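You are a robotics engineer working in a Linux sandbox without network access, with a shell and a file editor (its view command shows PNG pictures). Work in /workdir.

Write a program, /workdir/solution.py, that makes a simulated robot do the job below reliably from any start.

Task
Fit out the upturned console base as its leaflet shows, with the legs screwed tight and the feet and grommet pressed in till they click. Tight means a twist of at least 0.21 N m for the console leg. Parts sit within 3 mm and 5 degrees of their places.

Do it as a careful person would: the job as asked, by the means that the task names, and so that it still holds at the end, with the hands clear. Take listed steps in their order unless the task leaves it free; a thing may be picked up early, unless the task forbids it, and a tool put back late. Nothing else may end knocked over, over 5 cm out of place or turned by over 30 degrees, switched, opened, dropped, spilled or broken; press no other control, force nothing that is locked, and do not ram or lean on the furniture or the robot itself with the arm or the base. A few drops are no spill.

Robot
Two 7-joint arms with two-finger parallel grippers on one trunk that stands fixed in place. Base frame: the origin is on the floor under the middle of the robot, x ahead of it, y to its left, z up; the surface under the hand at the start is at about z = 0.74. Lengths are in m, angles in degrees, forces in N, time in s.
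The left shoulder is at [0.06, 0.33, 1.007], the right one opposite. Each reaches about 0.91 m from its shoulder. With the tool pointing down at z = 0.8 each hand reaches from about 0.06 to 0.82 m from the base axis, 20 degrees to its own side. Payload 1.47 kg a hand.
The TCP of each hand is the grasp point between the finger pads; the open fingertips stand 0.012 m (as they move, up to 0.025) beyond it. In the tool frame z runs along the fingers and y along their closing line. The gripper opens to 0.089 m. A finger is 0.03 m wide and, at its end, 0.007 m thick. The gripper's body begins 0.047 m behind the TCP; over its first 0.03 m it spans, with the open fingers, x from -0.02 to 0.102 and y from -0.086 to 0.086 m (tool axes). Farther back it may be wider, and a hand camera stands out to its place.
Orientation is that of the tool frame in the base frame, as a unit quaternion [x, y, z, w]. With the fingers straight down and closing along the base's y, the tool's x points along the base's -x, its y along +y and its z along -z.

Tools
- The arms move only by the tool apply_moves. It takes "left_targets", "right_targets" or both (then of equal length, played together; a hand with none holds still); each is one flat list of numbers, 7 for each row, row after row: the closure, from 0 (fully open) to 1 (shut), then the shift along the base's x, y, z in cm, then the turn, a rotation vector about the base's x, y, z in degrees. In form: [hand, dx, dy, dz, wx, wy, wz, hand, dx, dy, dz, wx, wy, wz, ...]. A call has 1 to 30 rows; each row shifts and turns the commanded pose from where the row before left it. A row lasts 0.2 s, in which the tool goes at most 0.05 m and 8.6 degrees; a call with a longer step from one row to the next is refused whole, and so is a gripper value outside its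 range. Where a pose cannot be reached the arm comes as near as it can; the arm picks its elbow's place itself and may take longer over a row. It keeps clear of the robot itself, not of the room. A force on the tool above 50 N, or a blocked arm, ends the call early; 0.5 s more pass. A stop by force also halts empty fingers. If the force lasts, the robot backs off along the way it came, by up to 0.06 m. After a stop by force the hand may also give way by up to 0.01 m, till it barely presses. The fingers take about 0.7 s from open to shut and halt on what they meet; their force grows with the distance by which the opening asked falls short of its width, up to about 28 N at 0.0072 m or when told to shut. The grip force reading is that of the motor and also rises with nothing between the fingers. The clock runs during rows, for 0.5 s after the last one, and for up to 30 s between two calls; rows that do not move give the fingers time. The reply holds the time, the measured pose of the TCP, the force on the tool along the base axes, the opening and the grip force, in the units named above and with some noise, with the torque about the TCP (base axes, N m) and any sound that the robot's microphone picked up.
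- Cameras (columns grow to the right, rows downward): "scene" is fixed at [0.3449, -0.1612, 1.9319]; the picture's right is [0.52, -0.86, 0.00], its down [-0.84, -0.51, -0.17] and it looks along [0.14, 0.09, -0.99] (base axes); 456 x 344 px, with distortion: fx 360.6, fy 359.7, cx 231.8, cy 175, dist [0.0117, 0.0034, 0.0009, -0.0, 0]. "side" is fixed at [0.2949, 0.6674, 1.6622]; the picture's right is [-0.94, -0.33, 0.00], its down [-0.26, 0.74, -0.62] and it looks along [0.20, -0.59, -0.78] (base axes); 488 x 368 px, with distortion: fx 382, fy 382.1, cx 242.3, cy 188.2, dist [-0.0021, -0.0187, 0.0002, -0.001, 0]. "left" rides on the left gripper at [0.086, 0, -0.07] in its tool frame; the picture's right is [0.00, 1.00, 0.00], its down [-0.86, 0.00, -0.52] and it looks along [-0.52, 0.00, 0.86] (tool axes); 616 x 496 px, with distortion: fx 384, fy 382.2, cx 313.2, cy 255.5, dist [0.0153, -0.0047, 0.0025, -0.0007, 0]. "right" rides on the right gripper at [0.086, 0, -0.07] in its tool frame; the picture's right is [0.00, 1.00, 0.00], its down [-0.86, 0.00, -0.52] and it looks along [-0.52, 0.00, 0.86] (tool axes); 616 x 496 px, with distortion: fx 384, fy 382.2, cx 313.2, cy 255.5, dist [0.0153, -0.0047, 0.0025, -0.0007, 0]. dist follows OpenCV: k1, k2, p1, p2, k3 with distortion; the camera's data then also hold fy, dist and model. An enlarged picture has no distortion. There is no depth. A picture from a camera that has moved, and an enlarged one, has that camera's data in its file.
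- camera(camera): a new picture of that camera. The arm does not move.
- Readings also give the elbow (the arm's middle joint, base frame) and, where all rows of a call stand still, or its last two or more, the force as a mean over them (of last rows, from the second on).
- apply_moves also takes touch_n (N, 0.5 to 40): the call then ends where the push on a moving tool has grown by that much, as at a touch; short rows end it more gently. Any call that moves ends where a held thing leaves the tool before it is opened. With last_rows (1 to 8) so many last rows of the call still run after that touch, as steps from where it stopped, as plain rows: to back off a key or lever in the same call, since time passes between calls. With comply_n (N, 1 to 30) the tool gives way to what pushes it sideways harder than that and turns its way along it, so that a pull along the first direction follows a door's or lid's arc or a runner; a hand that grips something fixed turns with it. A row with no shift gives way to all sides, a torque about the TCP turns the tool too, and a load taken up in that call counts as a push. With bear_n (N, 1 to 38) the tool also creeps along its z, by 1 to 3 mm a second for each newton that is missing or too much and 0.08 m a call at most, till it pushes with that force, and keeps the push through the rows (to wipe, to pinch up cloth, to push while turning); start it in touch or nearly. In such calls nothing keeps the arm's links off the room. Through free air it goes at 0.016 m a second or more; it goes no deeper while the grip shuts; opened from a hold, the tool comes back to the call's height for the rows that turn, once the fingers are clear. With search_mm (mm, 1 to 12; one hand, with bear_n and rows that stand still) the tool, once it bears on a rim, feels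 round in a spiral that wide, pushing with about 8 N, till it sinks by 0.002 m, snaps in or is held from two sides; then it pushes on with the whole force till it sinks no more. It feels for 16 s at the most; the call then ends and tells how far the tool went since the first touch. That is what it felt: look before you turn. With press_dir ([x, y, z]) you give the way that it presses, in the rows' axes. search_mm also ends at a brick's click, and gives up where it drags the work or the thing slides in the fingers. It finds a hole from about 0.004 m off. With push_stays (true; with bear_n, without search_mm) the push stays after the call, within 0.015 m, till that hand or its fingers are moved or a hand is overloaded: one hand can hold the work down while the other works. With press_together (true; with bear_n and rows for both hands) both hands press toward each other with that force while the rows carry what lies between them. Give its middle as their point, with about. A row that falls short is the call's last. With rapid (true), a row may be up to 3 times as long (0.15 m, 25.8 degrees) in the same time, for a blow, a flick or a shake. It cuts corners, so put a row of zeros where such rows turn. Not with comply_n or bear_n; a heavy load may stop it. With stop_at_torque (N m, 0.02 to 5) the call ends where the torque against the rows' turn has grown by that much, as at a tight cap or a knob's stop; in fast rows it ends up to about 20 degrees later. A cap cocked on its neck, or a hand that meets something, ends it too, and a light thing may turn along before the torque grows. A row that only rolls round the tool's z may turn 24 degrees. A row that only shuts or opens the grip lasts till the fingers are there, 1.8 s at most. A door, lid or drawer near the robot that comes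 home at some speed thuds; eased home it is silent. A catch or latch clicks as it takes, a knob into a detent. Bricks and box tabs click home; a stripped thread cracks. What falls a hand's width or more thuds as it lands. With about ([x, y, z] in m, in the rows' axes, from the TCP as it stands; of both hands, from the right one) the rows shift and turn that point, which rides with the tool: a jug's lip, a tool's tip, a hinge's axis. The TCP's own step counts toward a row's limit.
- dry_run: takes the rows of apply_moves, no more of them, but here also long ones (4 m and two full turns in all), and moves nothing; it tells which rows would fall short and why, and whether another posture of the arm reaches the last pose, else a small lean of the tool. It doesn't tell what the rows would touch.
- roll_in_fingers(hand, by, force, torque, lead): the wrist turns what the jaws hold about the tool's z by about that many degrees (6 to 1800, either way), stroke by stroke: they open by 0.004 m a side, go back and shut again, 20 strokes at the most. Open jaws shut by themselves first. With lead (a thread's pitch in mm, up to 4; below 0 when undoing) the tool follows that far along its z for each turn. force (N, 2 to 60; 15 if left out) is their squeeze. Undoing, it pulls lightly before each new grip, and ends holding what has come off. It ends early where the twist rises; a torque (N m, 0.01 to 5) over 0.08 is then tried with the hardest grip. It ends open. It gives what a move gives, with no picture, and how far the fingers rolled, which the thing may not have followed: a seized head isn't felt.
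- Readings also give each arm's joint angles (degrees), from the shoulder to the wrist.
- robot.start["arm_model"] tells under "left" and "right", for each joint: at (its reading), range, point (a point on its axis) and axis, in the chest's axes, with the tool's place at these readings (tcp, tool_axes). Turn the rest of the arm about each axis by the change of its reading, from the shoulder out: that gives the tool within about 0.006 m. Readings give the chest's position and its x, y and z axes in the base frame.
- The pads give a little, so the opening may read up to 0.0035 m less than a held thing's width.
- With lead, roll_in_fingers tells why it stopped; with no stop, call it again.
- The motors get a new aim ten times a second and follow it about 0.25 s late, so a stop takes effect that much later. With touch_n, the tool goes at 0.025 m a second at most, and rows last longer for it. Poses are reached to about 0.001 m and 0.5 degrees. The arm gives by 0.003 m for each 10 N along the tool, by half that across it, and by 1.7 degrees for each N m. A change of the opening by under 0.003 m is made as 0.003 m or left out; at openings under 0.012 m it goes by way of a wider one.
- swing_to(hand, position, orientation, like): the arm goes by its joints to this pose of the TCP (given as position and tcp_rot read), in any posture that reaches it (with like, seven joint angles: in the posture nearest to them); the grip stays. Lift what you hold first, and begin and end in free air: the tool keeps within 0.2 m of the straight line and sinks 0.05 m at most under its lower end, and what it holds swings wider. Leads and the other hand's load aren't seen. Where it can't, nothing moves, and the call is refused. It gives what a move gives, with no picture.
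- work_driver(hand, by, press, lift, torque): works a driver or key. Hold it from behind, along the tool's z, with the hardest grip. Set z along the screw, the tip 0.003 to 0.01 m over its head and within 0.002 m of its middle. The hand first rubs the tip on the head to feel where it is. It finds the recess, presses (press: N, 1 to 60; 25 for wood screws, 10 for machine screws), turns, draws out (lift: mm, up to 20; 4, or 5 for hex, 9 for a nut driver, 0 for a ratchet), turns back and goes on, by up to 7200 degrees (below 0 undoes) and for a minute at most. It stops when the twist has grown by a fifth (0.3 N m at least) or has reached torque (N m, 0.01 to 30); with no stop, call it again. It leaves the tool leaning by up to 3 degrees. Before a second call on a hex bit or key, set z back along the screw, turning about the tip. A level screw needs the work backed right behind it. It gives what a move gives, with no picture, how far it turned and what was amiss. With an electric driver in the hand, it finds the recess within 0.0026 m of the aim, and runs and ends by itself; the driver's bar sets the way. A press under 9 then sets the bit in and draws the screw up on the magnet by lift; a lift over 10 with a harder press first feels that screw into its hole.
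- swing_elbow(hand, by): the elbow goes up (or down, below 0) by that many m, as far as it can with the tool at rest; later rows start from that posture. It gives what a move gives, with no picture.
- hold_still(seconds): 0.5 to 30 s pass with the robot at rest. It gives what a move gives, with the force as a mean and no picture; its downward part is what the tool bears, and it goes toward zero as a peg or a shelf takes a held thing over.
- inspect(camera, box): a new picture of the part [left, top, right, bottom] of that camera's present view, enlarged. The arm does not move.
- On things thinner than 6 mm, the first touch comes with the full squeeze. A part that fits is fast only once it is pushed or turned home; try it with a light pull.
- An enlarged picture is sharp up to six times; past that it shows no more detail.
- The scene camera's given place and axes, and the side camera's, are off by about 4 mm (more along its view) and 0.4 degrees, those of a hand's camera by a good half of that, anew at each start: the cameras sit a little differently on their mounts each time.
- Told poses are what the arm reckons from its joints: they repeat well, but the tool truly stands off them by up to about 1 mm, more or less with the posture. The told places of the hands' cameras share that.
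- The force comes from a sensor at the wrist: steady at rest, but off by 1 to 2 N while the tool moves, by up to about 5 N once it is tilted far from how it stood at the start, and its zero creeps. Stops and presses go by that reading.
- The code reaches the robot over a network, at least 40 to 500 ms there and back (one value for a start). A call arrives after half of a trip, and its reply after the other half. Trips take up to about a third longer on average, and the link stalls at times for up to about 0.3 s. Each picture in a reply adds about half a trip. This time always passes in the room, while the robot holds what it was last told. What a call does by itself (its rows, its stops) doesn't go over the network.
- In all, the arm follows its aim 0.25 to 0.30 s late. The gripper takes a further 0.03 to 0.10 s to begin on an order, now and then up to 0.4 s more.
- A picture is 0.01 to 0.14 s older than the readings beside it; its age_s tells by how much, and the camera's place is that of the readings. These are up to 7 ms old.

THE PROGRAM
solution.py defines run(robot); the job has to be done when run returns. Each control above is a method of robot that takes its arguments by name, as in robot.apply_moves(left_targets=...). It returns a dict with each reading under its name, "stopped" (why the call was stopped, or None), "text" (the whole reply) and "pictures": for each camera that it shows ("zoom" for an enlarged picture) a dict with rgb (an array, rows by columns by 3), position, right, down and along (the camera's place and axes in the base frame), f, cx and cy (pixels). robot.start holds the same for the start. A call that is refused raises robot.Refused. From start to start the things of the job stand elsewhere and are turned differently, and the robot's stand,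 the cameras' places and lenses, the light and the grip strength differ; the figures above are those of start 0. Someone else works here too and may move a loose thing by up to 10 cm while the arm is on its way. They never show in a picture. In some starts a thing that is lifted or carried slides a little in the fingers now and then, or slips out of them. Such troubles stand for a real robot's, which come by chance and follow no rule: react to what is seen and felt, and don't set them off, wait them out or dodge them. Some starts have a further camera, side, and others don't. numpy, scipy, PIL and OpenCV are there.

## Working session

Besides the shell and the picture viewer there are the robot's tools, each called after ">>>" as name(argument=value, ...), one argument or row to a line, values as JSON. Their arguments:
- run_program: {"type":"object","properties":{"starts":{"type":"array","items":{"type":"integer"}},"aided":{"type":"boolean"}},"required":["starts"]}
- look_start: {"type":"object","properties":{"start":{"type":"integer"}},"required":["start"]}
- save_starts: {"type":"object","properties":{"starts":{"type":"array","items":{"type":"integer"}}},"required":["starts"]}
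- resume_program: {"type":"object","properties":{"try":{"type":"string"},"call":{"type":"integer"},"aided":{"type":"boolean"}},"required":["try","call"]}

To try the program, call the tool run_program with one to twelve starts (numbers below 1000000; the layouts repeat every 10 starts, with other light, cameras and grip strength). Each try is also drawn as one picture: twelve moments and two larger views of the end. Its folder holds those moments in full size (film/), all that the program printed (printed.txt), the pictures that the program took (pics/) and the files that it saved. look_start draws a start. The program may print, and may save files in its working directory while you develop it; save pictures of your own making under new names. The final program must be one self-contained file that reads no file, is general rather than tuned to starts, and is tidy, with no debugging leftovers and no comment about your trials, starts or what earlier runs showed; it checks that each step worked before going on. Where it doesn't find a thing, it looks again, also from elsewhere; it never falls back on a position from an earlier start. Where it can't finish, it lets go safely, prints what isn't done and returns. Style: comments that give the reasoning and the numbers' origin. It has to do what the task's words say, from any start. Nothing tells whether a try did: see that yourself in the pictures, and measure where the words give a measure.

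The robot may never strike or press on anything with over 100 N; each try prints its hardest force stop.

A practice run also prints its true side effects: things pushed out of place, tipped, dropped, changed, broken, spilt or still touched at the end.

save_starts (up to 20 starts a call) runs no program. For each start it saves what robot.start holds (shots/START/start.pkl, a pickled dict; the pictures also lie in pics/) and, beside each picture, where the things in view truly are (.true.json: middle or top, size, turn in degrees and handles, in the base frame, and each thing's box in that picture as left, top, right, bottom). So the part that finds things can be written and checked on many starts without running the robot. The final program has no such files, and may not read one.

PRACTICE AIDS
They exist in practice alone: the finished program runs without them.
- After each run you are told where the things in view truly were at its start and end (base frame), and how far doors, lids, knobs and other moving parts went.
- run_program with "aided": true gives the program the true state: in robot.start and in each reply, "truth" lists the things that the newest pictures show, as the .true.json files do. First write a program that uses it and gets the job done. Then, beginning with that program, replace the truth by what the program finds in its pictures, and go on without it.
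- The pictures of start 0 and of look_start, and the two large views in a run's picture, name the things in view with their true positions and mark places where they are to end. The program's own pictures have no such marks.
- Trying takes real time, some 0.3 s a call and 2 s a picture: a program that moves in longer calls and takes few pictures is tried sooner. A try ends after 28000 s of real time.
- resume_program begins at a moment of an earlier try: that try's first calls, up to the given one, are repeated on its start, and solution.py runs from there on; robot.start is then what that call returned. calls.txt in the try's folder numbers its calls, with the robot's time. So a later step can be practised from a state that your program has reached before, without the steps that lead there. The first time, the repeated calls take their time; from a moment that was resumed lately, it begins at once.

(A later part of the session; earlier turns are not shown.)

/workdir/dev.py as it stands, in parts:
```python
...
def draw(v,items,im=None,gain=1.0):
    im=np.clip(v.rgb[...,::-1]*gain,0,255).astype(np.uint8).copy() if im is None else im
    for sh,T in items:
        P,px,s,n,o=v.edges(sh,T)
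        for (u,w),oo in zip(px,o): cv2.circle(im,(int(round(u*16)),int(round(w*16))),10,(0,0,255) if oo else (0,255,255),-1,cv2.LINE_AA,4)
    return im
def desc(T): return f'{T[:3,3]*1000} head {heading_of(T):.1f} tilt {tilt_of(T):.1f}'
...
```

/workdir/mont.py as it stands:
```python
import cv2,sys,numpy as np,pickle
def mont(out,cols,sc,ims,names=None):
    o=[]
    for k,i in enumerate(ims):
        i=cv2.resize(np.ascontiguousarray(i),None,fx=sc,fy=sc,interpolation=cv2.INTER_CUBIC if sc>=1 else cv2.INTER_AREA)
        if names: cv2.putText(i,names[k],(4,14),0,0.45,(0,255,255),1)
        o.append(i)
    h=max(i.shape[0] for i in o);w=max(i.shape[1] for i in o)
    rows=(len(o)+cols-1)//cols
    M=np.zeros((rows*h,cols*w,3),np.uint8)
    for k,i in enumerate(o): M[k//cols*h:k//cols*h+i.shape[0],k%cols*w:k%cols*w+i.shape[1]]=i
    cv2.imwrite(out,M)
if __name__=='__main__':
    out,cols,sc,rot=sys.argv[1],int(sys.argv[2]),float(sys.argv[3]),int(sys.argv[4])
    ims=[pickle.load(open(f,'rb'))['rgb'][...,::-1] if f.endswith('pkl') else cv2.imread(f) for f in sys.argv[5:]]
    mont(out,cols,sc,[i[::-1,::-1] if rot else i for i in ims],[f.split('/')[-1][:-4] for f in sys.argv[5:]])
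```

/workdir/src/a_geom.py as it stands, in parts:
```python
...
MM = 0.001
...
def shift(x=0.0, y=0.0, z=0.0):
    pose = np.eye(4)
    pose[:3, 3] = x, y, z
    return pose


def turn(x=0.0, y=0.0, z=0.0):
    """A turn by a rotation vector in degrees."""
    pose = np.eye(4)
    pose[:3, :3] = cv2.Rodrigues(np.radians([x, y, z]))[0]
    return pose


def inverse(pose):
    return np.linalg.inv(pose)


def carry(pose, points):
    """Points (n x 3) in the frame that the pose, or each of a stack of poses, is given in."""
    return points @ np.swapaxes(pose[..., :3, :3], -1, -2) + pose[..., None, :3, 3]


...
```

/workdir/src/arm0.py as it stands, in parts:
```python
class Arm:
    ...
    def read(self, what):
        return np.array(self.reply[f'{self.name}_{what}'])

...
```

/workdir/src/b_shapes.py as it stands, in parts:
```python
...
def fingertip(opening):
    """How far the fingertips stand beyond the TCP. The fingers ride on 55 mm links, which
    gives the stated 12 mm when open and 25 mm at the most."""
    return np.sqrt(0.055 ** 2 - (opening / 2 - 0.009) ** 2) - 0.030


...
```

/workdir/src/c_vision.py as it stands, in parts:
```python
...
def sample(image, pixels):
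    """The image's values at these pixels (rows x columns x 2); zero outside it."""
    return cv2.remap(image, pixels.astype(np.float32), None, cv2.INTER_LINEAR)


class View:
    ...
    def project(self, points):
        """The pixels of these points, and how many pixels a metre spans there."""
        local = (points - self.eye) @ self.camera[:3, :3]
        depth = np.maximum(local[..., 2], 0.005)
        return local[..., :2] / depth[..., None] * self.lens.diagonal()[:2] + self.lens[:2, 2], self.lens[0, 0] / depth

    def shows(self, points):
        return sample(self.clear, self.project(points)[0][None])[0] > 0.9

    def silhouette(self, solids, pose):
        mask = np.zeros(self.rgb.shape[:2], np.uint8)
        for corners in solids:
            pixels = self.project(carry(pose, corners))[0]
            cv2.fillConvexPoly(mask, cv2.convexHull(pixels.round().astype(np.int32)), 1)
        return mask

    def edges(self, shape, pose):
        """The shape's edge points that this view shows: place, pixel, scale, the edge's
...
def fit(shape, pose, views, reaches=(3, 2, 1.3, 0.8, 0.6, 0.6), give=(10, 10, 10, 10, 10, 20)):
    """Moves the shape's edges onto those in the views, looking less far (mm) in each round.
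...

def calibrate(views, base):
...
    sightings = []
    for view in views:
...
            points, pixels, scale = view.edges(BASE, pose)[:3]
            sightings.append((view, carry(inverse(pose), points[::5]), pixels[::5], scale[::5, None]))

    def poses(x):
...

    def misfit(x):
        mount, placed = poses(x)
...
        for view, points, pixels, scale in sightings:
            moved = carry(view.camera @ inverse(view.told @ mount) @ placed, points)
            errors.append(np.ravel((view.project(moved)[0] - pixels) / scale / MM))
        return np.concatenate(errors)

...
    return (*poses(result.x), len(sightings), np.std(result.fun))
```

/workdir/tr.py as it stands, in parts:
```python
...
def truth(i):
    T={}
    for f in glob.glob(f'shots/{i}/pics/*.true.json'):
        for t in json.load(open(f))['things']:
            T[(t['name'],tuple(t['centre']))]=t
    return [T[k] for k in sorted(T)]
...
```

>>> run_program(
  starts=[20,21,22,23,4,25,6,27,8,29],
  aided=true,
)

```text
start 20: the program ran to its end; ended at 105 s after 83 calls; force stops 0; side effects: none; picture: runs/006_start20/film.png
truly, at the start (base frame, m): leg plate middle [0.319, 0.116, 0.751], turned -22.0 degrees; leg plate middle [0.434, -0.078, 0.751], turned -14.0 degrees; leg plate middle [0.742, 0.159, 0.751], turned 166.0 degrees; leg plate middle [0.51, -0.35, 0.755], turned -90.0 degrees; plinth board middle [0.62, 0.416, 0.775], turned 180.0 degrees; plinth board middle [0.62, -0.456, 0.775], turned 0.0 degrees; console leg middle [0.429, -0.002, 0.756], turned -127.0 degrees; glide foot middle [0.764, 0.285, 0.751], turned -63.0 degrees; console leg middle [0.38, -0.454, 0.756], turned 41.0 degrees; glide foot middle [0.414, -0.197, 0.751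], turned -173.0 degrees; console leg middle [0.721, 0.056, 0.756], turned -125.0 degrees; glide foot middle [0.325, 0.042, 0.751], turned 126.0 degrees; console leg middle [0.811, -0.275, 0.756], turned -156.0 degrees; glide foot middle [0.324, -0.21, 0.751], turned -179.0 degrees; cable grommet middle [0.743, -0.362, 0.751], turned -119.0 degrees; console base middle [0.585, -0.02, 0.773], turned -90.0 degrees
truly, at the end (base frame, m): leg plate middle [0.319, 0.116, 0.751], turned -22.0 degrees; leg plate middle [0.434, -0.078, 0.751], turned -14.0 degrees; leg plate middle [0.742, 0.159, 0.751], turned 166.0 degrees; leg plate middle [0.51, -0.35, 0.755], turned -90.0 degrees; plinth board middle [0.62, 0.416, 0.775], turned 180.0 degrees; plinth board middle [0.62, -0.456, 0.775], turned 0.0 degrees; console leg middle [0.429, -0.002, 0.756], turned -127.0 degrees; glide foot middle [0.764, 0.285, 0.751], turned -63.0 degrees; console leg middle [0.38, -0.454, 0.756], turned 41.0 degrees; glide foot middle [0.414, -0.197, 0.751], turned -173.0 degrees; console leg middle [0.721, 0.056, 0.756], turned -125.0 degrees; glide foot middle [0.325, 0.042, 0.751], turned 126.0 degrees; console leg middle [0.811, -0.275, 0.756], turned -156.0 degrees; glide foot middle [0.324, -0.21, 0.751], turned -179.0 degrees; cable grommet middle [0.743, -0.362, 0.751], turned -119.0 degrees
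left [0.7942 0.2    0.7941 2.96   0.7941 9.32  ]
right [0.7943 0.8    0.7943 2.88   0.7943 9.22  ]

start 21: the program ran to its end; ended at 96 s after 83 calls; force stops 0; side effects: none; picture: runs/006_start21/film.png
truly, at the start (base frame, m): leg plate middle [0.348, 0.201, 0.751], turned 55.0 degrees; leg plate middle [0.762, -0.243, 0.751], turned 132.0 degrees; leg plate middle [0.408, -0.114, 0.751], turned 36.0 degrees; leg plate middle [0.877, -0.39, 0.751], turned 136.0 degrees; plinth board middle [0.62, 0.316, 0.775], turned 180.0 degrees; plinth board middle [0.62, -0.556, 0.775], turned 0.0 degrees; console leg middle [0.613, 0.249, 0.768], turned -172.0 degrees; glide foot middle [0.391, 0.086, 0.751], turned 155.0 degrees; console leg middle [0.768, -0.14, 0.756], turned 117.0 degrees; glide foot middle [0.38, -0.247, 0.751], turned -48.0 degrees; console leg middle [0.44, 0.009, 0.756], turned -82.0 degrees; glide foot middle [0.735, 0.096, 0.751], turned -85.0 degrees; console leg middle [0.611, -0.408, 0.768], turned -26.0 degrees; glide foot middle [0.452, -0.398, 0.751], turned -142.0 degrees; cable grommet middle [0.745, -0.38, 0.754], turned -90.0 degrees; console base middle [0.585, -0.12, 0.773], turned -90.0 degrees
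truly, at the end (base frame, m): leg plate middle [0.348, 0.201, 0.751], turned 55.0 degrees; leg plate middle [0.762, -0.243, 0.751], turned 132.0 degrees; leg plate middle [0.408, -0.114, 0.751], turned 36.0 degrees; leg plate middle [0.877, -0.39, 0.751], turned 136.0 degrees; plinth board middle [0.62, 0.316, 0.775], turned 180.0 degrees; plinth board middle [0.62, -0.556, 0.775], turned 0.0 degrees; console leg middle [0.613, 0.249, 0.768], turned -172.0 degrees; glide foot middle [0.391, 0.086, 0.751], turned 155.0 degrees; console leg middle [0.768, -0.14, 0.756], turned 117.0 degrees; glide foot middle [0.38, -0.247, 0.751], turned -48.0 degrees; console leg middle [0.44, 0.009, 0.756], turned -82.0 degrees; glide foot middle [0.735, 0.096, 0.751], turned -85.0 degrees; console leg middle [0.611, -0.408, 0.768], turned -26.0 degrees; glide foot middle [0.452, -0.398, 0.751], turned -142.0 degrees; cable grommet middle [0.745, -0.38, 0.754], turned -90.0 degrees; console base middle [0.585, -0.12, 0.773], turned -90.0 degrees
left [0.7939 0.1    0.7938 2.81   0.7938 8.81  ]
right [0.7942 0.4    0.7942 3.01   0.7942 9.66  ]

start 22: the program ran to its end; ended at 94 s after 83 calls; force stops 0; side effects: none; picture: runs/006_start22/film.png
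truly, at the start (base frame, m): leg plate middle [0.371, 0.295, 0.751], turned -149.0 degrees; leg plate middle [0.404, -0.231, 0.751], turned 87.0 degrees; leg plate middle [0.719, 0.205, 0.753], turned -178.0 degrees; leg plate middle [0.442, -0.467, 0.75], turned 19.0 degrees; plinth board middle [0.62, 0.316, 0.775], turned 180.0 degrees; plinth board middle [0.62, -0.556, 0.775], turned 0.0 degrees; console leg middle [0.786, 0.109, 0.756], turned 9.0 degrees; glide foot middle [0.397, -0.064, 0.751], turned -2.0 degrees; console leg middle [0.745, -0.482, 0.756], turned 16.0 degrees; glide foot middle [0.763, -0.161, 0.751], turned 2.0 degrees; console leg middle [0.719, 0.048, 0.756], turned 71.0 degrees; glide foot middle [0.358, 0.16, 0.751], turned -49.0 degrees; console leg middle [0.618, -0.369, 0.768], turned -153.0 degrees; glide foot middle [0.587, -0.45, 0.753], turned -90.0 degrees; cable grommet middle [0.772, -0.308, 0.751], turned -33.0 degrees; console base middle [0.585, -0.12, 0.773], turned -90.0 degrees
truly, at the end (base frame, m): leg plate middle [0.371, 0.295, 0.751], turned -149.0 degrees; leg plate middle [0.404, -0.231, 0.751], turned 87.0 degrees; leg plate middle [0.719, 0.205, 0.753], turned -178.0 degrees; leg plate middle [0.442, -0.467, 0.75], turned 19.0 degrees; plinth board middle [0.62, 0.316, 0.775], turned 180.0 degrees; plinth board middle [0.62, -0.556, 0.775], turned 0.0 degrees; console leg middle [0.786, 0.109, 0.756], turned 9.0 degrees; glide foot middle [0.397, -0.064, 0.751], turned -2.0 degrees; console leg middle [0.745, -0.482, 0.756], turned 16.0 degrees; glide foot middle [0.763, -0.161, 0.751], turned 2.0 degrees; console leg middle [0.719, 0.048, 0.756], turned 71.0 degrees; glide foot middle [0.358, 0.16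, 0.751], turned -49.0 degrees; console leg middle [0.618, -0.369, 0.768], turned -153.0 degrees; glide foot middle [0.587, -0.45, 0.753], turned -90.0 degrees; cable grommet middle [0.772, -0.308, 0.751], turned -33.0 degrees; console base middle [0.585, -0.12, 0.773], turned -90.0 degrees
left [0.7945 0.3    0.7945 2.41   0.7944 9.42  ]
right [0.7944 0.3    0.7943 2.91   0.7943 9.39  ]

start 23: the program ran to its end; ended at 100 s after 83 calls; force stops 0; side effects: none; picture: runs/006_start23/film.png
truly, at the start (base frame, m): leg plate middle [0.351, 0.117, 0.751], turned 32.0 degrees; leg plate middle [0.454, -0.205, 0.751], turned 31.0 degrees; leg plate middle [0.403, 0.248, 0.751], turned -150.0 degrees; leg plate middle [0.51, -0.35, 0.755], turned -90.0 degrees; plinth board middle [0.62, 0.416, 0.775], turned 180.0 degrees; plinth board middle [0.62, -0.456, 0.775], turned 0.0 degrees; console leg middle [0.76, 0.251, 0.756], turned -166.0 degrees; glide foot middle [0.587, 0.21, 0.753], turned -90.0 degrees; console leg middle [0.415, -0.332, 0.756], turned 80.0 degrees; glide foot middle [0.371, 0.009, 0.751], turned -48.0 degrees; console leg middle [0.661, 0.262, 0.768], turned -119.0 degrees; glide foot middle [0.746, 0.163, 0.751], turned 116.0 degrees; console leg middle [0.736, -0.199, 0.756], turned 128.0 degrees; glide foot middle [0.805, -0.353, 0.751], turned 42.0 degrees; cable grommet middle [0.774, -0.079, 0.751], turned 125.0 degrees; console base middle [0.585, -0.02, 0.773], turned -90.0 degrees
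truly, at the end (base frame, m): leg plate middle [0.351, 0.117, 0.751], turned 32.0 degrees; leg plate middle [0.454, -0.205, 0.751], turned 31.0 degrees; leg plate middle [0.403, 0.248, 0.751], turned -150.0 degrees; leg plate middle [0.51, -0.35, 0.755], turned -90.0 degrees; plinth board middle [0.62, 0.416, 0.775], turned 180.0 degrees; plinth board middle [0.62, -0.456, 0.775], turned 0.0 degrees; console leg middle [0.76, 0.251, 0.756], turned -166.0 degrees; glide foot middle [0.587, 0.21, 0.753], turned -90.0 degrees; console leg middle [0.415, -0.332, 0.756], turned 80.0 degrees; glide foot middle [0.371, 0.009, 0.751], turned -48.0 degrees; console leg middle [0.661, 0.262, 0.768], turned -119.0 degrees; glide foot middle [0.746, 0.163, 0.751], turned 116.0 degrees; console leg middle [0.736, -0.199, 0.756], turned 128.0 degrees; glide foot middle [0.805, -0.353, 0.751], turned 42.0 degrees; cable grommet middle [0.774, -0.079, 0.751], turned 125.0 degrees
left [0.7936 0.8    0.7936 2.89   0.7936 9.25  ]
right [0.7944 0.5    0.7943 2.96   0.7943 9.41  ]

start 4: the program ran to its end; ended at 95 s after 83 calls; force stops 0; side effects: none; picture: runs/006_start4/film.png
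truly, at the start (base frame, m): leg plate middle [0.453, 0.181, 0.75], turned 98.0 degrees; leg plate middle [0.348, -0.338, 0.751], turned 2.0 degrees; leg plate middle [0.458, 0.302, 0.752], turned 63.0 degrees; leg plate middle [0.51, -0.35, 0.755], turned -90.0 degrees; plinth board middle [0.62, 0.416, 0.775], turned 180.0 degrees; plinth board middle [0.62, -0.456, 0.775], turned 0.0 degrees; console leg middle [0.605, 0.231, 0.768], turned -9.0 degrees; glide foot middle [0.405, 0.028, 0.751], turned -12.0 degrees; console leg middle [0.431, -0.243, 0.756], turned -108.0 degrees; glide foot middle [0.405, -0.097, 0.751], turned -170.0 degrees; console leg middle [0.661, 0.245, 0.768], turned 80.0 degrees; glide foot middle [0.749, 0.068, 0.751], turned 127.0 degrees; console leg middle [0.622, -0.199, 0.768], turned -84.0 degrees; glide foot middle [0.803, -0.339, 0.751], turned -4.0 degrees; cable grommet middle [0.74, -0.06, 0.751], turned -72.0 degrees; console base middle [0.585, -0.02, 0.773], turned -90.0 degrees
truly, at the end (base frame, m): leg plate middle [0.453, 0.181, 0.75], turned 98.0 degrees; leg plate middle [0.348, -0.338, 0.751], turned 2.0 degrees; leg plate middle [0.458, 0.302, 0.752], turned 63.0 degrees; leg plate middle [0.51, -0.35, 0.755], turned -90.0 degrees; plinth board middle [0.62, 0.416, 0.775], turned 180.0 degrees; plinth board middle [0.62, -0.456, 0.775], turned 0.0 degrees; console leg middle [0.605, 0.231, 0.768], turned -9.0 degrees; glide foot middle [0.405, 0.028, 0.751], turned -12.0 degrees; console leg middle [0.431, -0.243, 0.756], turned -108.0 degrees; glide foot middle [0.405, -0.097, 0.751], turned -170.0 degrees; console leg middle [0.661, 0.245, 0.768], turned 80.0 degrees; glide foot middle [0.749, 0.068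, 0.751], turned 127.0 degrees; console leg middle [0.622, -0.199, 0.768], turned -84.0 degrees; glide foot middle [0.803, -0.339, 0.751], turned -4.0 degrees; cable grommet middle [0.74, -0.06, 0.751], turned -72.0 degrees
left [0.7943 0.2    0.7943 2.75   0.7942 9.45  ]
right [0.7944 2.2    0.7943 2.95   0.7943 9.31  ]

start 25: the program ran to its end; ended at 110 s after 83 calls; force stops 0; side effects: none; picture: runs/006_start25/film.png
truly, at the start (base frame, m): leg plate middle [0.418, -0.073, 0.751], turned 98.0 degrees; leg plate middle [0.324, -0.187, 0.751], turned 146.0 degrees; leg plate middle [0.346, 0.216, 0.751], turned 98.0 degrees; leg plate middle [0.456, -0.214, 0.751], turned 94.0 degrees; plinth board middle [0.62, 0.416, 0.775], turned 180.0 degrees; plinth board middle [0.62, -0.456, 0.775], turned 0.0 degrees; console leg middle [0.763, 0.255, 0.756], turned -110.0 degrees; glide foot middle [0.587, 0.21, 0.753], turned -90.0 degrees; console leg middle [0.567, -0.313, 0.768], turned -156.0 degrees; glide foot middle [0.397, 0.014, 0.751], turned -70.0 degrees; console leg middle [0.781, 0.144, 0.756], turned 90.0 degrees; glide foot middle [0.417, 0.267, 0.751], turned -66.0 degrees; console leg middle [0.833, -0.299, 0.756], turned 138.0 degrees; glide foot middle [0.814, -0.409, 0.751], turned -154.0 degrees; cable grommet middle [0.731, -0.15, 0.751], turned -66.0 degrees; console base middle [0.585, -0.02, 0.773], turned -90.0 degrees
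truly, at the end (base frame, m): leg plate middle [0.418, -0.073, 0.751], turned 98.0 degrees; leg plate middle [0.324, -0.187, 0.751], turned 146.0 degrees; leg plate middle [0.346, 0.216, 0.751], turned 98.0 degrees; leg plate middle [0.456, -0.214, 0.751], turned 94.0 degrees; plinth board middle [0.62, 0.416, 0.775], turned 180.0 degrees; plinth board middle [0.62, -0.456, 0.775], turned 0.0 degrees; console leg middle [0.763, 0.255, 0.756], turned -110.0 degrees; glide foot middle [0.587, 0.21, 0.753], turned -90.0 degrees; console leg middle [0.567, -0.313, 0.768], turned -156.0 degrees; glide foot middle [0.397, 0.014, 0.751], turned -70.0 degrees; console leg middle [0.781, 0.144, 0.756], turned 90.0 degrees; glide foot middle [0.417, 0.267, 0.751], turned -66.0 degrees; console leg middle [0.833, -0.299, 0.756], turned 138.0 degrees; glide foot middle [0.814, -0.409, 0.751], turned -154.0 degrees; cable grommet middle [0.731, -0.15, 0.751], turned -66.0 degrees
left [0.7941 0.     0.7941 2.48   0.794  9.42  ]
right [0.7941 0.7    0.7941 2.9    0.7941 9.28  ]

start 6: the program ran to its end; ended at 127 s after 83 calls; force stops 0; side effects: none; picture: runs/006_start6/film.png
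truly, at the start (base frame, m): leg plate middle [0.447, 0.238, 0.751], turned 38.0 degrees; leg plate middle [0.819, -0.308, 0.751], turned 180.0 degrees; leg plate middle [0.756, 0.227, 0.751], turned 149.0 degrees; leg plate middle [0.51, -0.3, 0.755], turned -90.0 degrees; plinth board middle [0.526, 0.457, 0.771], turned 6.0 degrees; plinth board middle [0.62, -0.406, 0.775], turned 0.0 degrees; console leg middle [0.433, 0.061, 0.756], turned -19.0 degrees; glide foot middle [0.369, 0.223, 0.751], turned -161.0 degrees; console leg middle [0.514, -0.183, 0.768], turned -173.0 degrees; glide foot middle [0.412, -0.163, 0.751], turned -112.0 degrees; console leg middle [0.569, 0.231, 0.768], turned -95.0 degrees; glide foot middle [0.735, 0.317, 0.751], turned -177.0 degrees; console leg middle [0.63, -0.213, 0.768], turned -145.0 degrees; glide foot middle [0.342, -0.303, 0.751], turned 23.0 degrees; cable grommet middle [0.743, -0.179, 0.752], turned -139.0 degrees; console base middle [0.585, 0.03, 0.773], turned -90.0 degrees
truly, at the end (base frame, m): leg plate middle [0.447, 0.238, 0.751], turned 38.0 degrees; leg plate middle [0.819, -0.308, 0.751], turned 180.0 degrees; leg plate middle [0.756, 0.227, 0.751], turned 149.0 degrees; leg plate middle [0.51, -0.3, 0.755], turned -90.0 degrees; plinth board middle [0.526, 0.457, 0.771], turned 6.0 degrees; plinth board middle [0.62, -0.406, 0.775], turned 0.0 degrees; console leg middle [0.433, 0.061, 0.756], turned -19.0 degrees; glide foot middle [0.369, 0.223, 0.751], turned -161.0 degrees; console leg middle [0.514, -0.183, 0.768], turned -173.0 degrees; glide foot middle [0.412, -0.163, 0.751], turned -112.0 degrees; console leg middle [0.569, 0.231, 0.768], turned -95.0 degrees; glide foot middle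 [0.735, 0.317, 0.751], turned -177.0 degrees; console leg middle [0.63, -0.213, 0.768], turned -145.0 degrees; glide foot middle [0.342, -0.303, 0.751], turned 23.0 degrees; cable grommet middle [0.743, -0.179, 0.752], turned -139.0 degrees
left [ 0.7945 -0.1     0.7943  3.11    0.7943  9.19  ]
right [0.7947 0.2    0.7946 3.02   0.7946 9.19  ]

start 27: the program ran to its end; ended at 108 s after 83 calls; force stops 0; side effects: none; picture: runs/006_start27/film.png
truly, at the start (base frame, m): leg plate middle [0.436, 0.303, 0.751], turned -43.0 degrees; leg plate middle [0.51, -0.25, 0.755], turned -90.0 degrees; leg plate middle [0.44, 0.034, 0.751], turned 125.0 degrees; leg plate middle [0.417, -0.196, 0.751], turned 40.0 degrees; plinth board middle [0.62, 0.416, 0.775], turned 180.0 degrees; plinth board middle [0.62, -0.456, 0.775], turned 0.0 degrees; console leg middle [0.527, 0.233, 0.768], turned 152.0 degrees; glide foot middle [0.555, 0.156, 0.753], turned 94.0 degrees; console leg middle [0.426, -0.334, 0.756], turned 153.0 degrees; glide foot middle [0.783, -0.378, 0.751], turned -145.0 degrees; console leg middle [0.73, 0.316, 0.756], turned 2.0 degrees; glide foot middle [0.587, 0.31, 0.753], turned -90.0 degrees; console leg middle [0.623, -0.266, 0.768], turned 120.0 degrees; glide foot middle [0.84, -0.268, 0.751], turned 12.0 degrees; cable grommet middle [0.756, 0.127, 0.751], turned 36.0 degrees; console base middle [0.585, -0.02, 0.773], turned -90.0 degrees
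truly, at the end (base frame, m): leg plate middle [0.436, 0.303, 0.751], turned -43.0 degrees; leg plate middle [0.51, -0.25, 0.755], turned -90.0 degrees; leg plate middle [0.44, 0.034, 0.751], turned 125.0 degrees; leg plate middle [0.417, -0.196, 0.751], turned 40.0 degrees; plinth board middle [0.62, 0.416, 0.775], turned 180.0 degrees; plinth board middle [0.62, -0.456, 0.775], turned 0.0 degrees; console leg middle [0.527, 0.233, 0.768], turned 152.0 degrees; glide foot middle [0.555, 0.156, 0.753], turned 94.0 degrees; console leg middle [0.426, -0.334, 0.756], turned 153.0 degrees; glide foot middle [0.783, -0.378, 0.751], turned -145.0 degrees; console leg middle [0.73, 0.316, 0.756], turned 2.0 degrees; glide foot middle [0.587, 0.31, 0.753], turned -90.0 degrees; console leg middle [0.623, -0.266, 0.768], turned 120.0 degrees; glide foot middle [0.84, -0.268, 0.751], turned 12.0 degrees; cable grommet middle [0.756, 0.127, 0.751], turned 36.0 degrees
left [0.7951 0.3    0.7951 3.05   0.7951 9.44  ]
right [ 0.7942 -0.1     0.7941  2.88    0.7941  9.22  ]

start 8: the program ran to its end; ended at 111 s after 83 calls; force stops 0; side effects: none; picture: runs/006_start8/film.png
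truly, at the start (base frame, m): leg plate middle [0.32, 0.134, 0.751], turned 73.0 degrees; leg plate middle [0.752, -0.038, 0.751], turned 65.0 degrees; leg plate middle [0.747, 0.183, 0.751], turned -178.0 degrees; leg plate middle [0.393, -0.151, 0.751], turned -163.0 degrees; plinth board middle [0.725, 0.397, 0.771], turned -164.0 degrees; plinth board middle [0.686, -0.46, 0.771], turned -173.0 degrees; console leg middle [0.64, 0.252, 0.768], turned 93.0 degrees; glide foot middle [0.394, -0.002, 0.751], turned -58.0 degrees; console leg middle [0.513, -0.33, 0.768], turned 120.0 degrees; glide foot middle [0.424, -0.485, 0.751], turned -108.0 degrees; console leg middle [0.534, 0.262, 0.768], turned 129.0 degrees; glide foot middle [0.819, 0.245, 0.751], turned -177.0 degrees; console leg middle [0.562, -0.278, 0.768], turned 171.0 degrees; glide foot middle [0.338, -0.277, 0.751], turned -25.0 degrees; cable grommet middle [0.796, -0.356, 0.751], turned 57.0 degrees; console base middle [0.585, -0.02, 0.773], turned -90.0 degrees
truly, at the end (base frame, m): leg plate middle [0.32, 0.134, 0.751], turned 73.0 degrees; leg plate middle [0.752, -0.038, 0.751], turned 65.0 degrees; leg plate middle [0.747, 0.183, 0.751], turned -178.0 degrees; leg plate middle [0.393, -0.151, 0.751], turned -163.0 degrees; plinth board middle [0.725, 0.397, 0.771], turned -164.0 degrees; plinth board middle [0.686, -0.46, 0.771], turned -173.0 degrees; console leg middle [0.64, 0.252, 0.768], turned 93.0 degrees; glide foot middle [0.394, -0.002, 0.751], turned -58.0 degrees; console leg middle [0.513, -0.33, 0.768], turned 120.0 degrees; glide foot middle [0.424, -0.485, 0.751], turned -108.0 degrees; console leg middle [0.534, 0.262, 0.768], turned 129.0 degrees; glide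 foot middle [0.819, 0.245, 0.751], turned -177.0 degrees; console leg middle [0.562, -0.278, 0.768], turned 171.0 degrees; glide foot middle [0.338, -0.277, 0.751], turned -25.0 degrees; cable grommet middle [0.796, -0.356, 0.751], turned 57.0 degrees
left [0.7942 0.2    0.7942 2.46   0.7941 9.38  ]
right [0.7946 0.5    0.7946 3.     0.7946 9.18  ]

start 29: the program ran to its end; ended at 96 s after 83 calls; force stops 0; side effects: none; picture: runs/006_start29/film.png
truly, at the start (base frame, m): leg plate middle [0.338, 0.053, 0.751], turned -32.0 degrees; leg plate middle [0.366, -0.367, 0.751], turned -54.0 degrees; leg plate middle [0.74, 0.101, 0.751], turned 70.0 degrees; leg plate middle [0.755, -0.19, 0.751], turned 10.0 degrees; plinth board middle [0.62, 0.416, 0.775], turned 180.0 degrees; plinth board middle [0.62, -0.456, 0.775], turned 0.0 degrees; console leg middle [0.744, -0.009, 0.756], turned -51.0 degrees; glide foot middle [0.761, 0.265, 0.751], turned 0.0 degrees; console leg middle [0.574, -0.268, 0.768], turned -49.0 degrees; glide foot middle [0.335, -0.184, 0.751], turned 42.0 degrees; console leg middle [0.577, 0.275, 0.768], turned 36.0 degrees; glide foot middle [0.387, 0.186, 0.751], turned -50.0 degrees; console leg middle [0.413, -0.196, 0.756], turned -76.0 degrees; glide foot middle [0.385, -0.037, 0.751], turned -67.0 degrees; cable grommet middle [0.814, -0.299, 0.751], turned 11.0 degrees; console base middle [0.585, -0.02, 0.773], turned -90.0 degrees
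truly, at the end (base frame, m): leg plate middle [0.338, 0.053, 0.751], turned -32.0 degrees; leg plate middle [0.366, -0.367, 0.751], turned -54.0 degrees; leg plate middle [0.74, 0.101, 0.751], turned 70.0 degrees; leg plate middle [0.755, -0.19, 0.751], turned 10.0 degrees; plinth board middle [0.62, 0.416, 0.775], turned 180.0 degrees; plinth board middle [0.62, -0.456, 0.775], turned 0.0 degrees; console leg middle [0.744, -0.009, 0.756], turned -51.0 degrees; glide foot middle [0.761, 0.265, 0.751], turned 0.0 degrees; console leg middle [0.574, -0.268, 0.768], turned -49.0 degrees; glide foot middle [0.335, -0.184, 0.751], turned 42.0 degrees; console leg middle [0.577, 0.275, 0.768], turned 36.0 degrees; glide foot middle [0.387, 0.186, 0.751], turned -50.0 degrees; console leg middle [0.413, -0.196, 0.756], turned -76.0 degrees; glide foot middle [0.385, -0.037, 0.751], turned -67.0 degrees; cable grommet middle [0.814, -0.299, 0.751], turned 11.0 degrees
left [0.7937 0.4    0.7937 3.16   0.7937 9.14  ]
right [0.7949 0.7    0.7949 2.95   0.7949 9.34  ]
```

```bash
cd /workdir; python3 - <<'E'
import re
s=open('src/c_vision.py').read()
i=s.index('def calibrate')
s=s[:i]+'''def calibrate(views, base):
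    """The camera's true seat on its mount and the base's pose, from views of the base with the
    hand turned in different ways. The base lies level, at a height that is known from touch."""
    sightings = []
    for view in views:
        pose, support = fit(BASE, base, [view], reaches=(6, 4, 3, 2, 1.3, 0.8, 0.6, 0.6), give=(10, 10, 5, 1, 1, 3))
        if support > 0.55:
            points, pixels, scale = view.edges(BASE, pose)[:3]
            sightings.append((view, carry(inverse(pose), points[::5]), pixels[::5], scale[::5, None]))

    def poses(x):
        return shift(*x[:3] * MM) @ turn(*x[3:6]), base @ shift(*x[6:8] * MM) @ turn(z=x[8])

    def misfit(x):
        mount, placed = poses(x)
        # The told seat is off by about 2.5 mm and 0.25 degrees.
        errors = [0.5 * x[:3] / 2.5, 0.5 * x[3:6] / 0.25]
        for view, points, pixels, scale in sightings:
            moved = carry(view.camera @ inverse(view.told @ mount) @ placed, points)
            errors.append(np.ravel((view.project(moved)[0] - pixels) / scale / MM))
        return np.concatenate(errors)

    result = least_squares(misfit, np.zeros(9), loss='soft_l1', f_scale=0.5)
    return (*poses(result.x), len(sightings), np.std(result.fun))


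'''
open('src/c_vision.py','w').write(s)
E
cat >> dev.py <<'E'
def dataset(R):
    i=int(R.split('start')[1]);from tr import truth
    T=truth(i%10);by=[t for t in T if t['name']=='console base'][0]['centre'][1];out={}
    for h in('left','right'):
        z=np.load(f'{R}/touch_{h}.npy')[1,0]-fingertip(0)
        vs=[view(f'{R}/cal_{h}{k}.pkl') for k in range(5)]
        m,b,n,e=calibrate(vs,shift(0.585,by,z))
        w=[np.median(v.rgb[(v.silhouette(BASE.solids[:1],b)>0)&(v.clear>0.5)],0) for v in vs]
        white=np.mean(w,0);white/=white.mean()
        out[h]=dict(m=m,b=b,n=n,e=e,w=np.array(w),white=white,views=[view(f'{R}/sv_{h}{k}.pkl',m,white) for k in range(6)],cal=[view(f'{R}/cal_{h}{k}.pkl',m,white) for k in range(5)])
    return T,out
E
cat > c2.py <<'E'
from dev import *
ims=[];st={}
for R in sorted(glob.glob('runs/006_*')):
    T,D=dataset(R)
    for h,d in D.items():
        row={}
        for v in d['views']:
            L=np.log(cv2.GaussianBlur(v.rgb,(0,0),1.5)+8);F=np.dstack([L.mean(2),L[...,1]-(L[...,0]+L[...,2])/2,L[...,0]-L[...,2]])
            def at(n,P):
                P=np.array([P])
                if v.shows(P)[0]: row.setdefault(n,[]).append(sample(F,v.project(P)[0][None])[0,0])
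            b=d['b'][:3,3]
            at('white',b+[0.04,0,0]);at('table',[0.28,b[1]+0.2,.74]);at('table',[0.28,b[1]-0.2,.74]);at('table',[0.62,b[1]-0.41,.74]);at('table',[0.88,b[1]+0.33,.74]);at('wood',[0.54,b[1]-0.36,.752]);at('wood',[0.54,b[1]+0.36,.752])
            for t in T:
                c=np.array(t['centre'])
                if t['name']=='glide foot': at('foot',c+[0,0,.011])
                if t['name']=='leg plate': at('plate',c+[0.009,0,.0105])
                if t['name']=='cable grommet': at('grom',c+[0.018,0,.011])
                if t['name']=='console leg':
                    a=np.radians(t['yaw']);at('brass',c+[-.024*np.cos(a),-.024*np.sin(a),.01]);at('steel',c+[.01*np.cos(a),.01*np.sin(a),.01])
                if t['name']=='plinth board':
                    a=np.radians(t['yaw']);at('edge',c+[.026*np.sin(a),-.026*np.cos(a),.031])
        for n in row: st.setdefault(n,[]).extend(row[n])
        print(R[9:],h,d['m'][:3,3]*1000,desc(d['b']),d['n'],round(d['e'],2),d['white'],'table',np.mean(row['table'],0),'foot',np.mean(row['foot'],0))
        if R[-7:] in('_start4','_start6','_start8','start21') and h=='right':
            v=d['views'][3];L=np.log(cv2.GaussianBlur(v.rgb,(0,0),1.5)+8);g=L[...,1]-(L[...,0]+L[...,2])/2;w=L[...,0]-L[...,2]
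            ims+=[draw(v,[]),cv2.cvtColor(np.clip(100+g*700,0,255).astype(np.uint8),8),cv2.cvtColor(np.clip(60+w*170,0,255).astype(np.uint8),8)]
for n,a in st.items(): print(n,len(a),*np.percentile(a,[1,10,50,90,99],axis=0).T)
mont('v/a.png',3,0.8,ims)
E
python3 c2.py
```

```text
start20 left [-1.33  2.18 -5.03] [586.74 -19.13 769.84] head 0.2 tilt 0.0 5 0.09 [0.97 1.   1.03] table [4.8  0.11 0.03] foot [ 4.69  0.01 -0.06]
start20 right [-0.19  0.61  2.02] [584.22 -20.77 770.04] head 0.4 tilt 0.0 5 0.15 [0.98 1.01 1.02] table [4.7  0.11 0.04] foot [ 4.58  0.   -0.05]
start21 left [ 0.48 -2.22 -2.62] [ 584.64 -121.79  769.54] head -0.3 tilt 0.0 5 0.13 [1.02 1.   0.98] table [4.5  0.11 0.03] foot [ 4.42  0.   -0.06]
start21 right [-0.77 -0.02 -1.2 ] [ 584.57 -119.33  769.94] head 0.2 tilt 0.0 5 0.11 [1.02 1.   0.99] table [4.53 0.11 0.04] foot [ 4.42  0.01 -0.05]
start22 left [-1.34 -0.2   1.61] [ 586.25 -119.62  770.24] head -0.2 tilt 0.0 5 0.13 [0.99 0.99 1.02] table [4.61 0.11 0.04] foot [ 4.45  0.   -0.05]
start22 right [ 2.44 -0.89  1.25] [ 585.21 -120.68  770.04] head 0.3 tilt 0.0 5 0.13 [0.96 1.   1.04] table [4.49 0.11 0.04] foot [ 4.49  0.01 -0.07]
start23 left [-0.16  2.89 -6.32] [585.16 -19.75 769.34] head 0.1 tilt 0.0 5 0.12 [1.05 0.99 0.96] table [4.75 0.1  0.05] foot [ 4.69 -0.   -0.04]
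start23 right [-1.09  1.88  2.83] [584.02 -19.93 770.04] head -0.1 tilt 0.0 5 0.14 [1.05 0.99 0.97] table [4.8  0.1  0.07] foot [ 4.83 -0.   -0.04]
start25 left [ 1.75  0.57 -0.03] [584.55 -19.22 769.84] head -0.1 tilt 0.0 5 0.11 [1.06 1.   0.94] table [4.64 0.11 0.04] foot [ 4.62  0.   -0.06]
start25 right [0.07 1.11 4.48] [585.59 -20.22 769.84] head 0.1 tilt 0.0 5 0.12 [1.03 0.99 0.98] table [4.56 0.11 0.06] foot [ 4.59  0.   -0.05]
start27 left [1.96 1.1  1.32] [585.62 -18.56 770.84] head 0.2 tilt 0.0 5 0.14 [0.97 0.99 1.04] table [ 4.94  0.09 -0.01] foot [ 4.96 -0.01 -0.11]
start27 right [-0.53 -0.21 -0.66] [585.49 -19.8  769.84] head 0.1 tilt 0.0 5 0.12 [0.94 0.99 1.07] table [4.65 0.11 0.03] foot [ 4.72  0.01 -0.08]
start29 left [ 0.53 -1.25 -4.5 ] [585.9  -20.24 769.44] head 0.0 tilt 0.0 5 0.13 [1.02 0.99 0.99] table [4.83 0.1  0.03] foot [ 4.71  0.   -0.06]
start29 right [-2.21  0.57 -2.51] [585.14 -19.02 770.64] head 0.1 tilt 0.0 5 0.13 [0.98 1.   1.02] table [4.71 0.11 0.04] foot [ 4.69  0.   -0.06]
start4 left [-0.38 -0.34  0.45] [586.47 -20.23 770.04] head -0.0 tilt 0.0 5 0.1 [1.04 1.   0.96] table [4.91 0.08 0.11] foot [ 4.85 -0.02  0.02]
start4 right [ 1.3   1.52 -1.44] [584.15 -20.53 770.04] head 0.0 tilt 0.0 5 0.11 [1.04 0.99 0.97] table [4.84 0.1  0.07] foot [ 4.84  0.   -0.03]
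start6 left [ 0.05  1.38 -4.43] [586.21  30.27 770.04] head 0.3 tilt 0.0 5 0.14 [1.05 0.99 0.96] table [4.64 0.11 0.04] foot [ 4.55  0.   -0.05]
start6 right [ 1.19 -0.62  6.96] [585.03  29.14 770.34] head 0.0 tilt 0.0 5 0.12 [1.1  0.99 0.91] table [4.38 0.11 0.07] foot [ 4.31  0.   -0.03]
start8 left [-1.69 -1.6  -1.19] [585.75 -19.55 769.94] head 0.0 tilt 0.0 5 0.12 [1.17 0.96 0.87] table [4.63 0.1  0.04] foot [ 4.56  0.   -0.04]
start8 right [2.24 1.44 0.33] [585.06 -20.26 770.34] head -0.1 tilt 0.0 5 0.08 [1.   0.98 1.02] table [4.55 0.1  0.06] foot [ 4.49  0.   -0.05]
table 161 [4.28 4.45 4.68 4.89 5.17] [0.06 0.08 0.11 0.12 0.13] [-0.02  0.01  0.04  0.1   0.13]
wood 103 [4.34 4.55 4.8  5.06 5.17] [0.05 0.06 0.07 0.08 0.08] [0.43 0.46 0.49 0.53 0.54]
brass 160 [3.87 4.17 4.49 5.1  5.36] [0.01 0.09 0.37 0.4  0.43] [-0.02  0.43  1.22  1.34  1.43]
steel 154 [4.6  4.76 5.09 5.47 5.55] [-0.01 -0.    0.01  0.01  0.02] [-0.08 -0.03 -0.    0.05  0.08]
foot 162 [4.19 4.35 4.61 4.88 5.02] [-0.02 -0.01  0.    0.01  0.01] [-0.11 -0.08 -0.05 -0.03  0.02]
plate 184 [3.53 3.71 3.92 4.25 4.5 ] [-0.04 -0.02 -0.01  0.    0.01] [-0.07 -0.04 -0.01  0.04  0.11]
edge 41 [4.74 4.9  5.09 5.29 5.42] [-0.01 -0.01 -0.    0.01  0.02] [0.35 0.42 0.51 0.55 0.56]
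white 40 [5.03 5.15 5.34 5.54 5.55] [-0.01 -0.    0.    0.01  0.02] [-0.03 -0.01  0.    0.    0.03]
grom 24 [4.25 4.33 4.58 4.95 5.08] [-0.06 -0.05 -0.04 -0.03 -0.02] [0.26 0.31 0.45 0.65 0.69]
```

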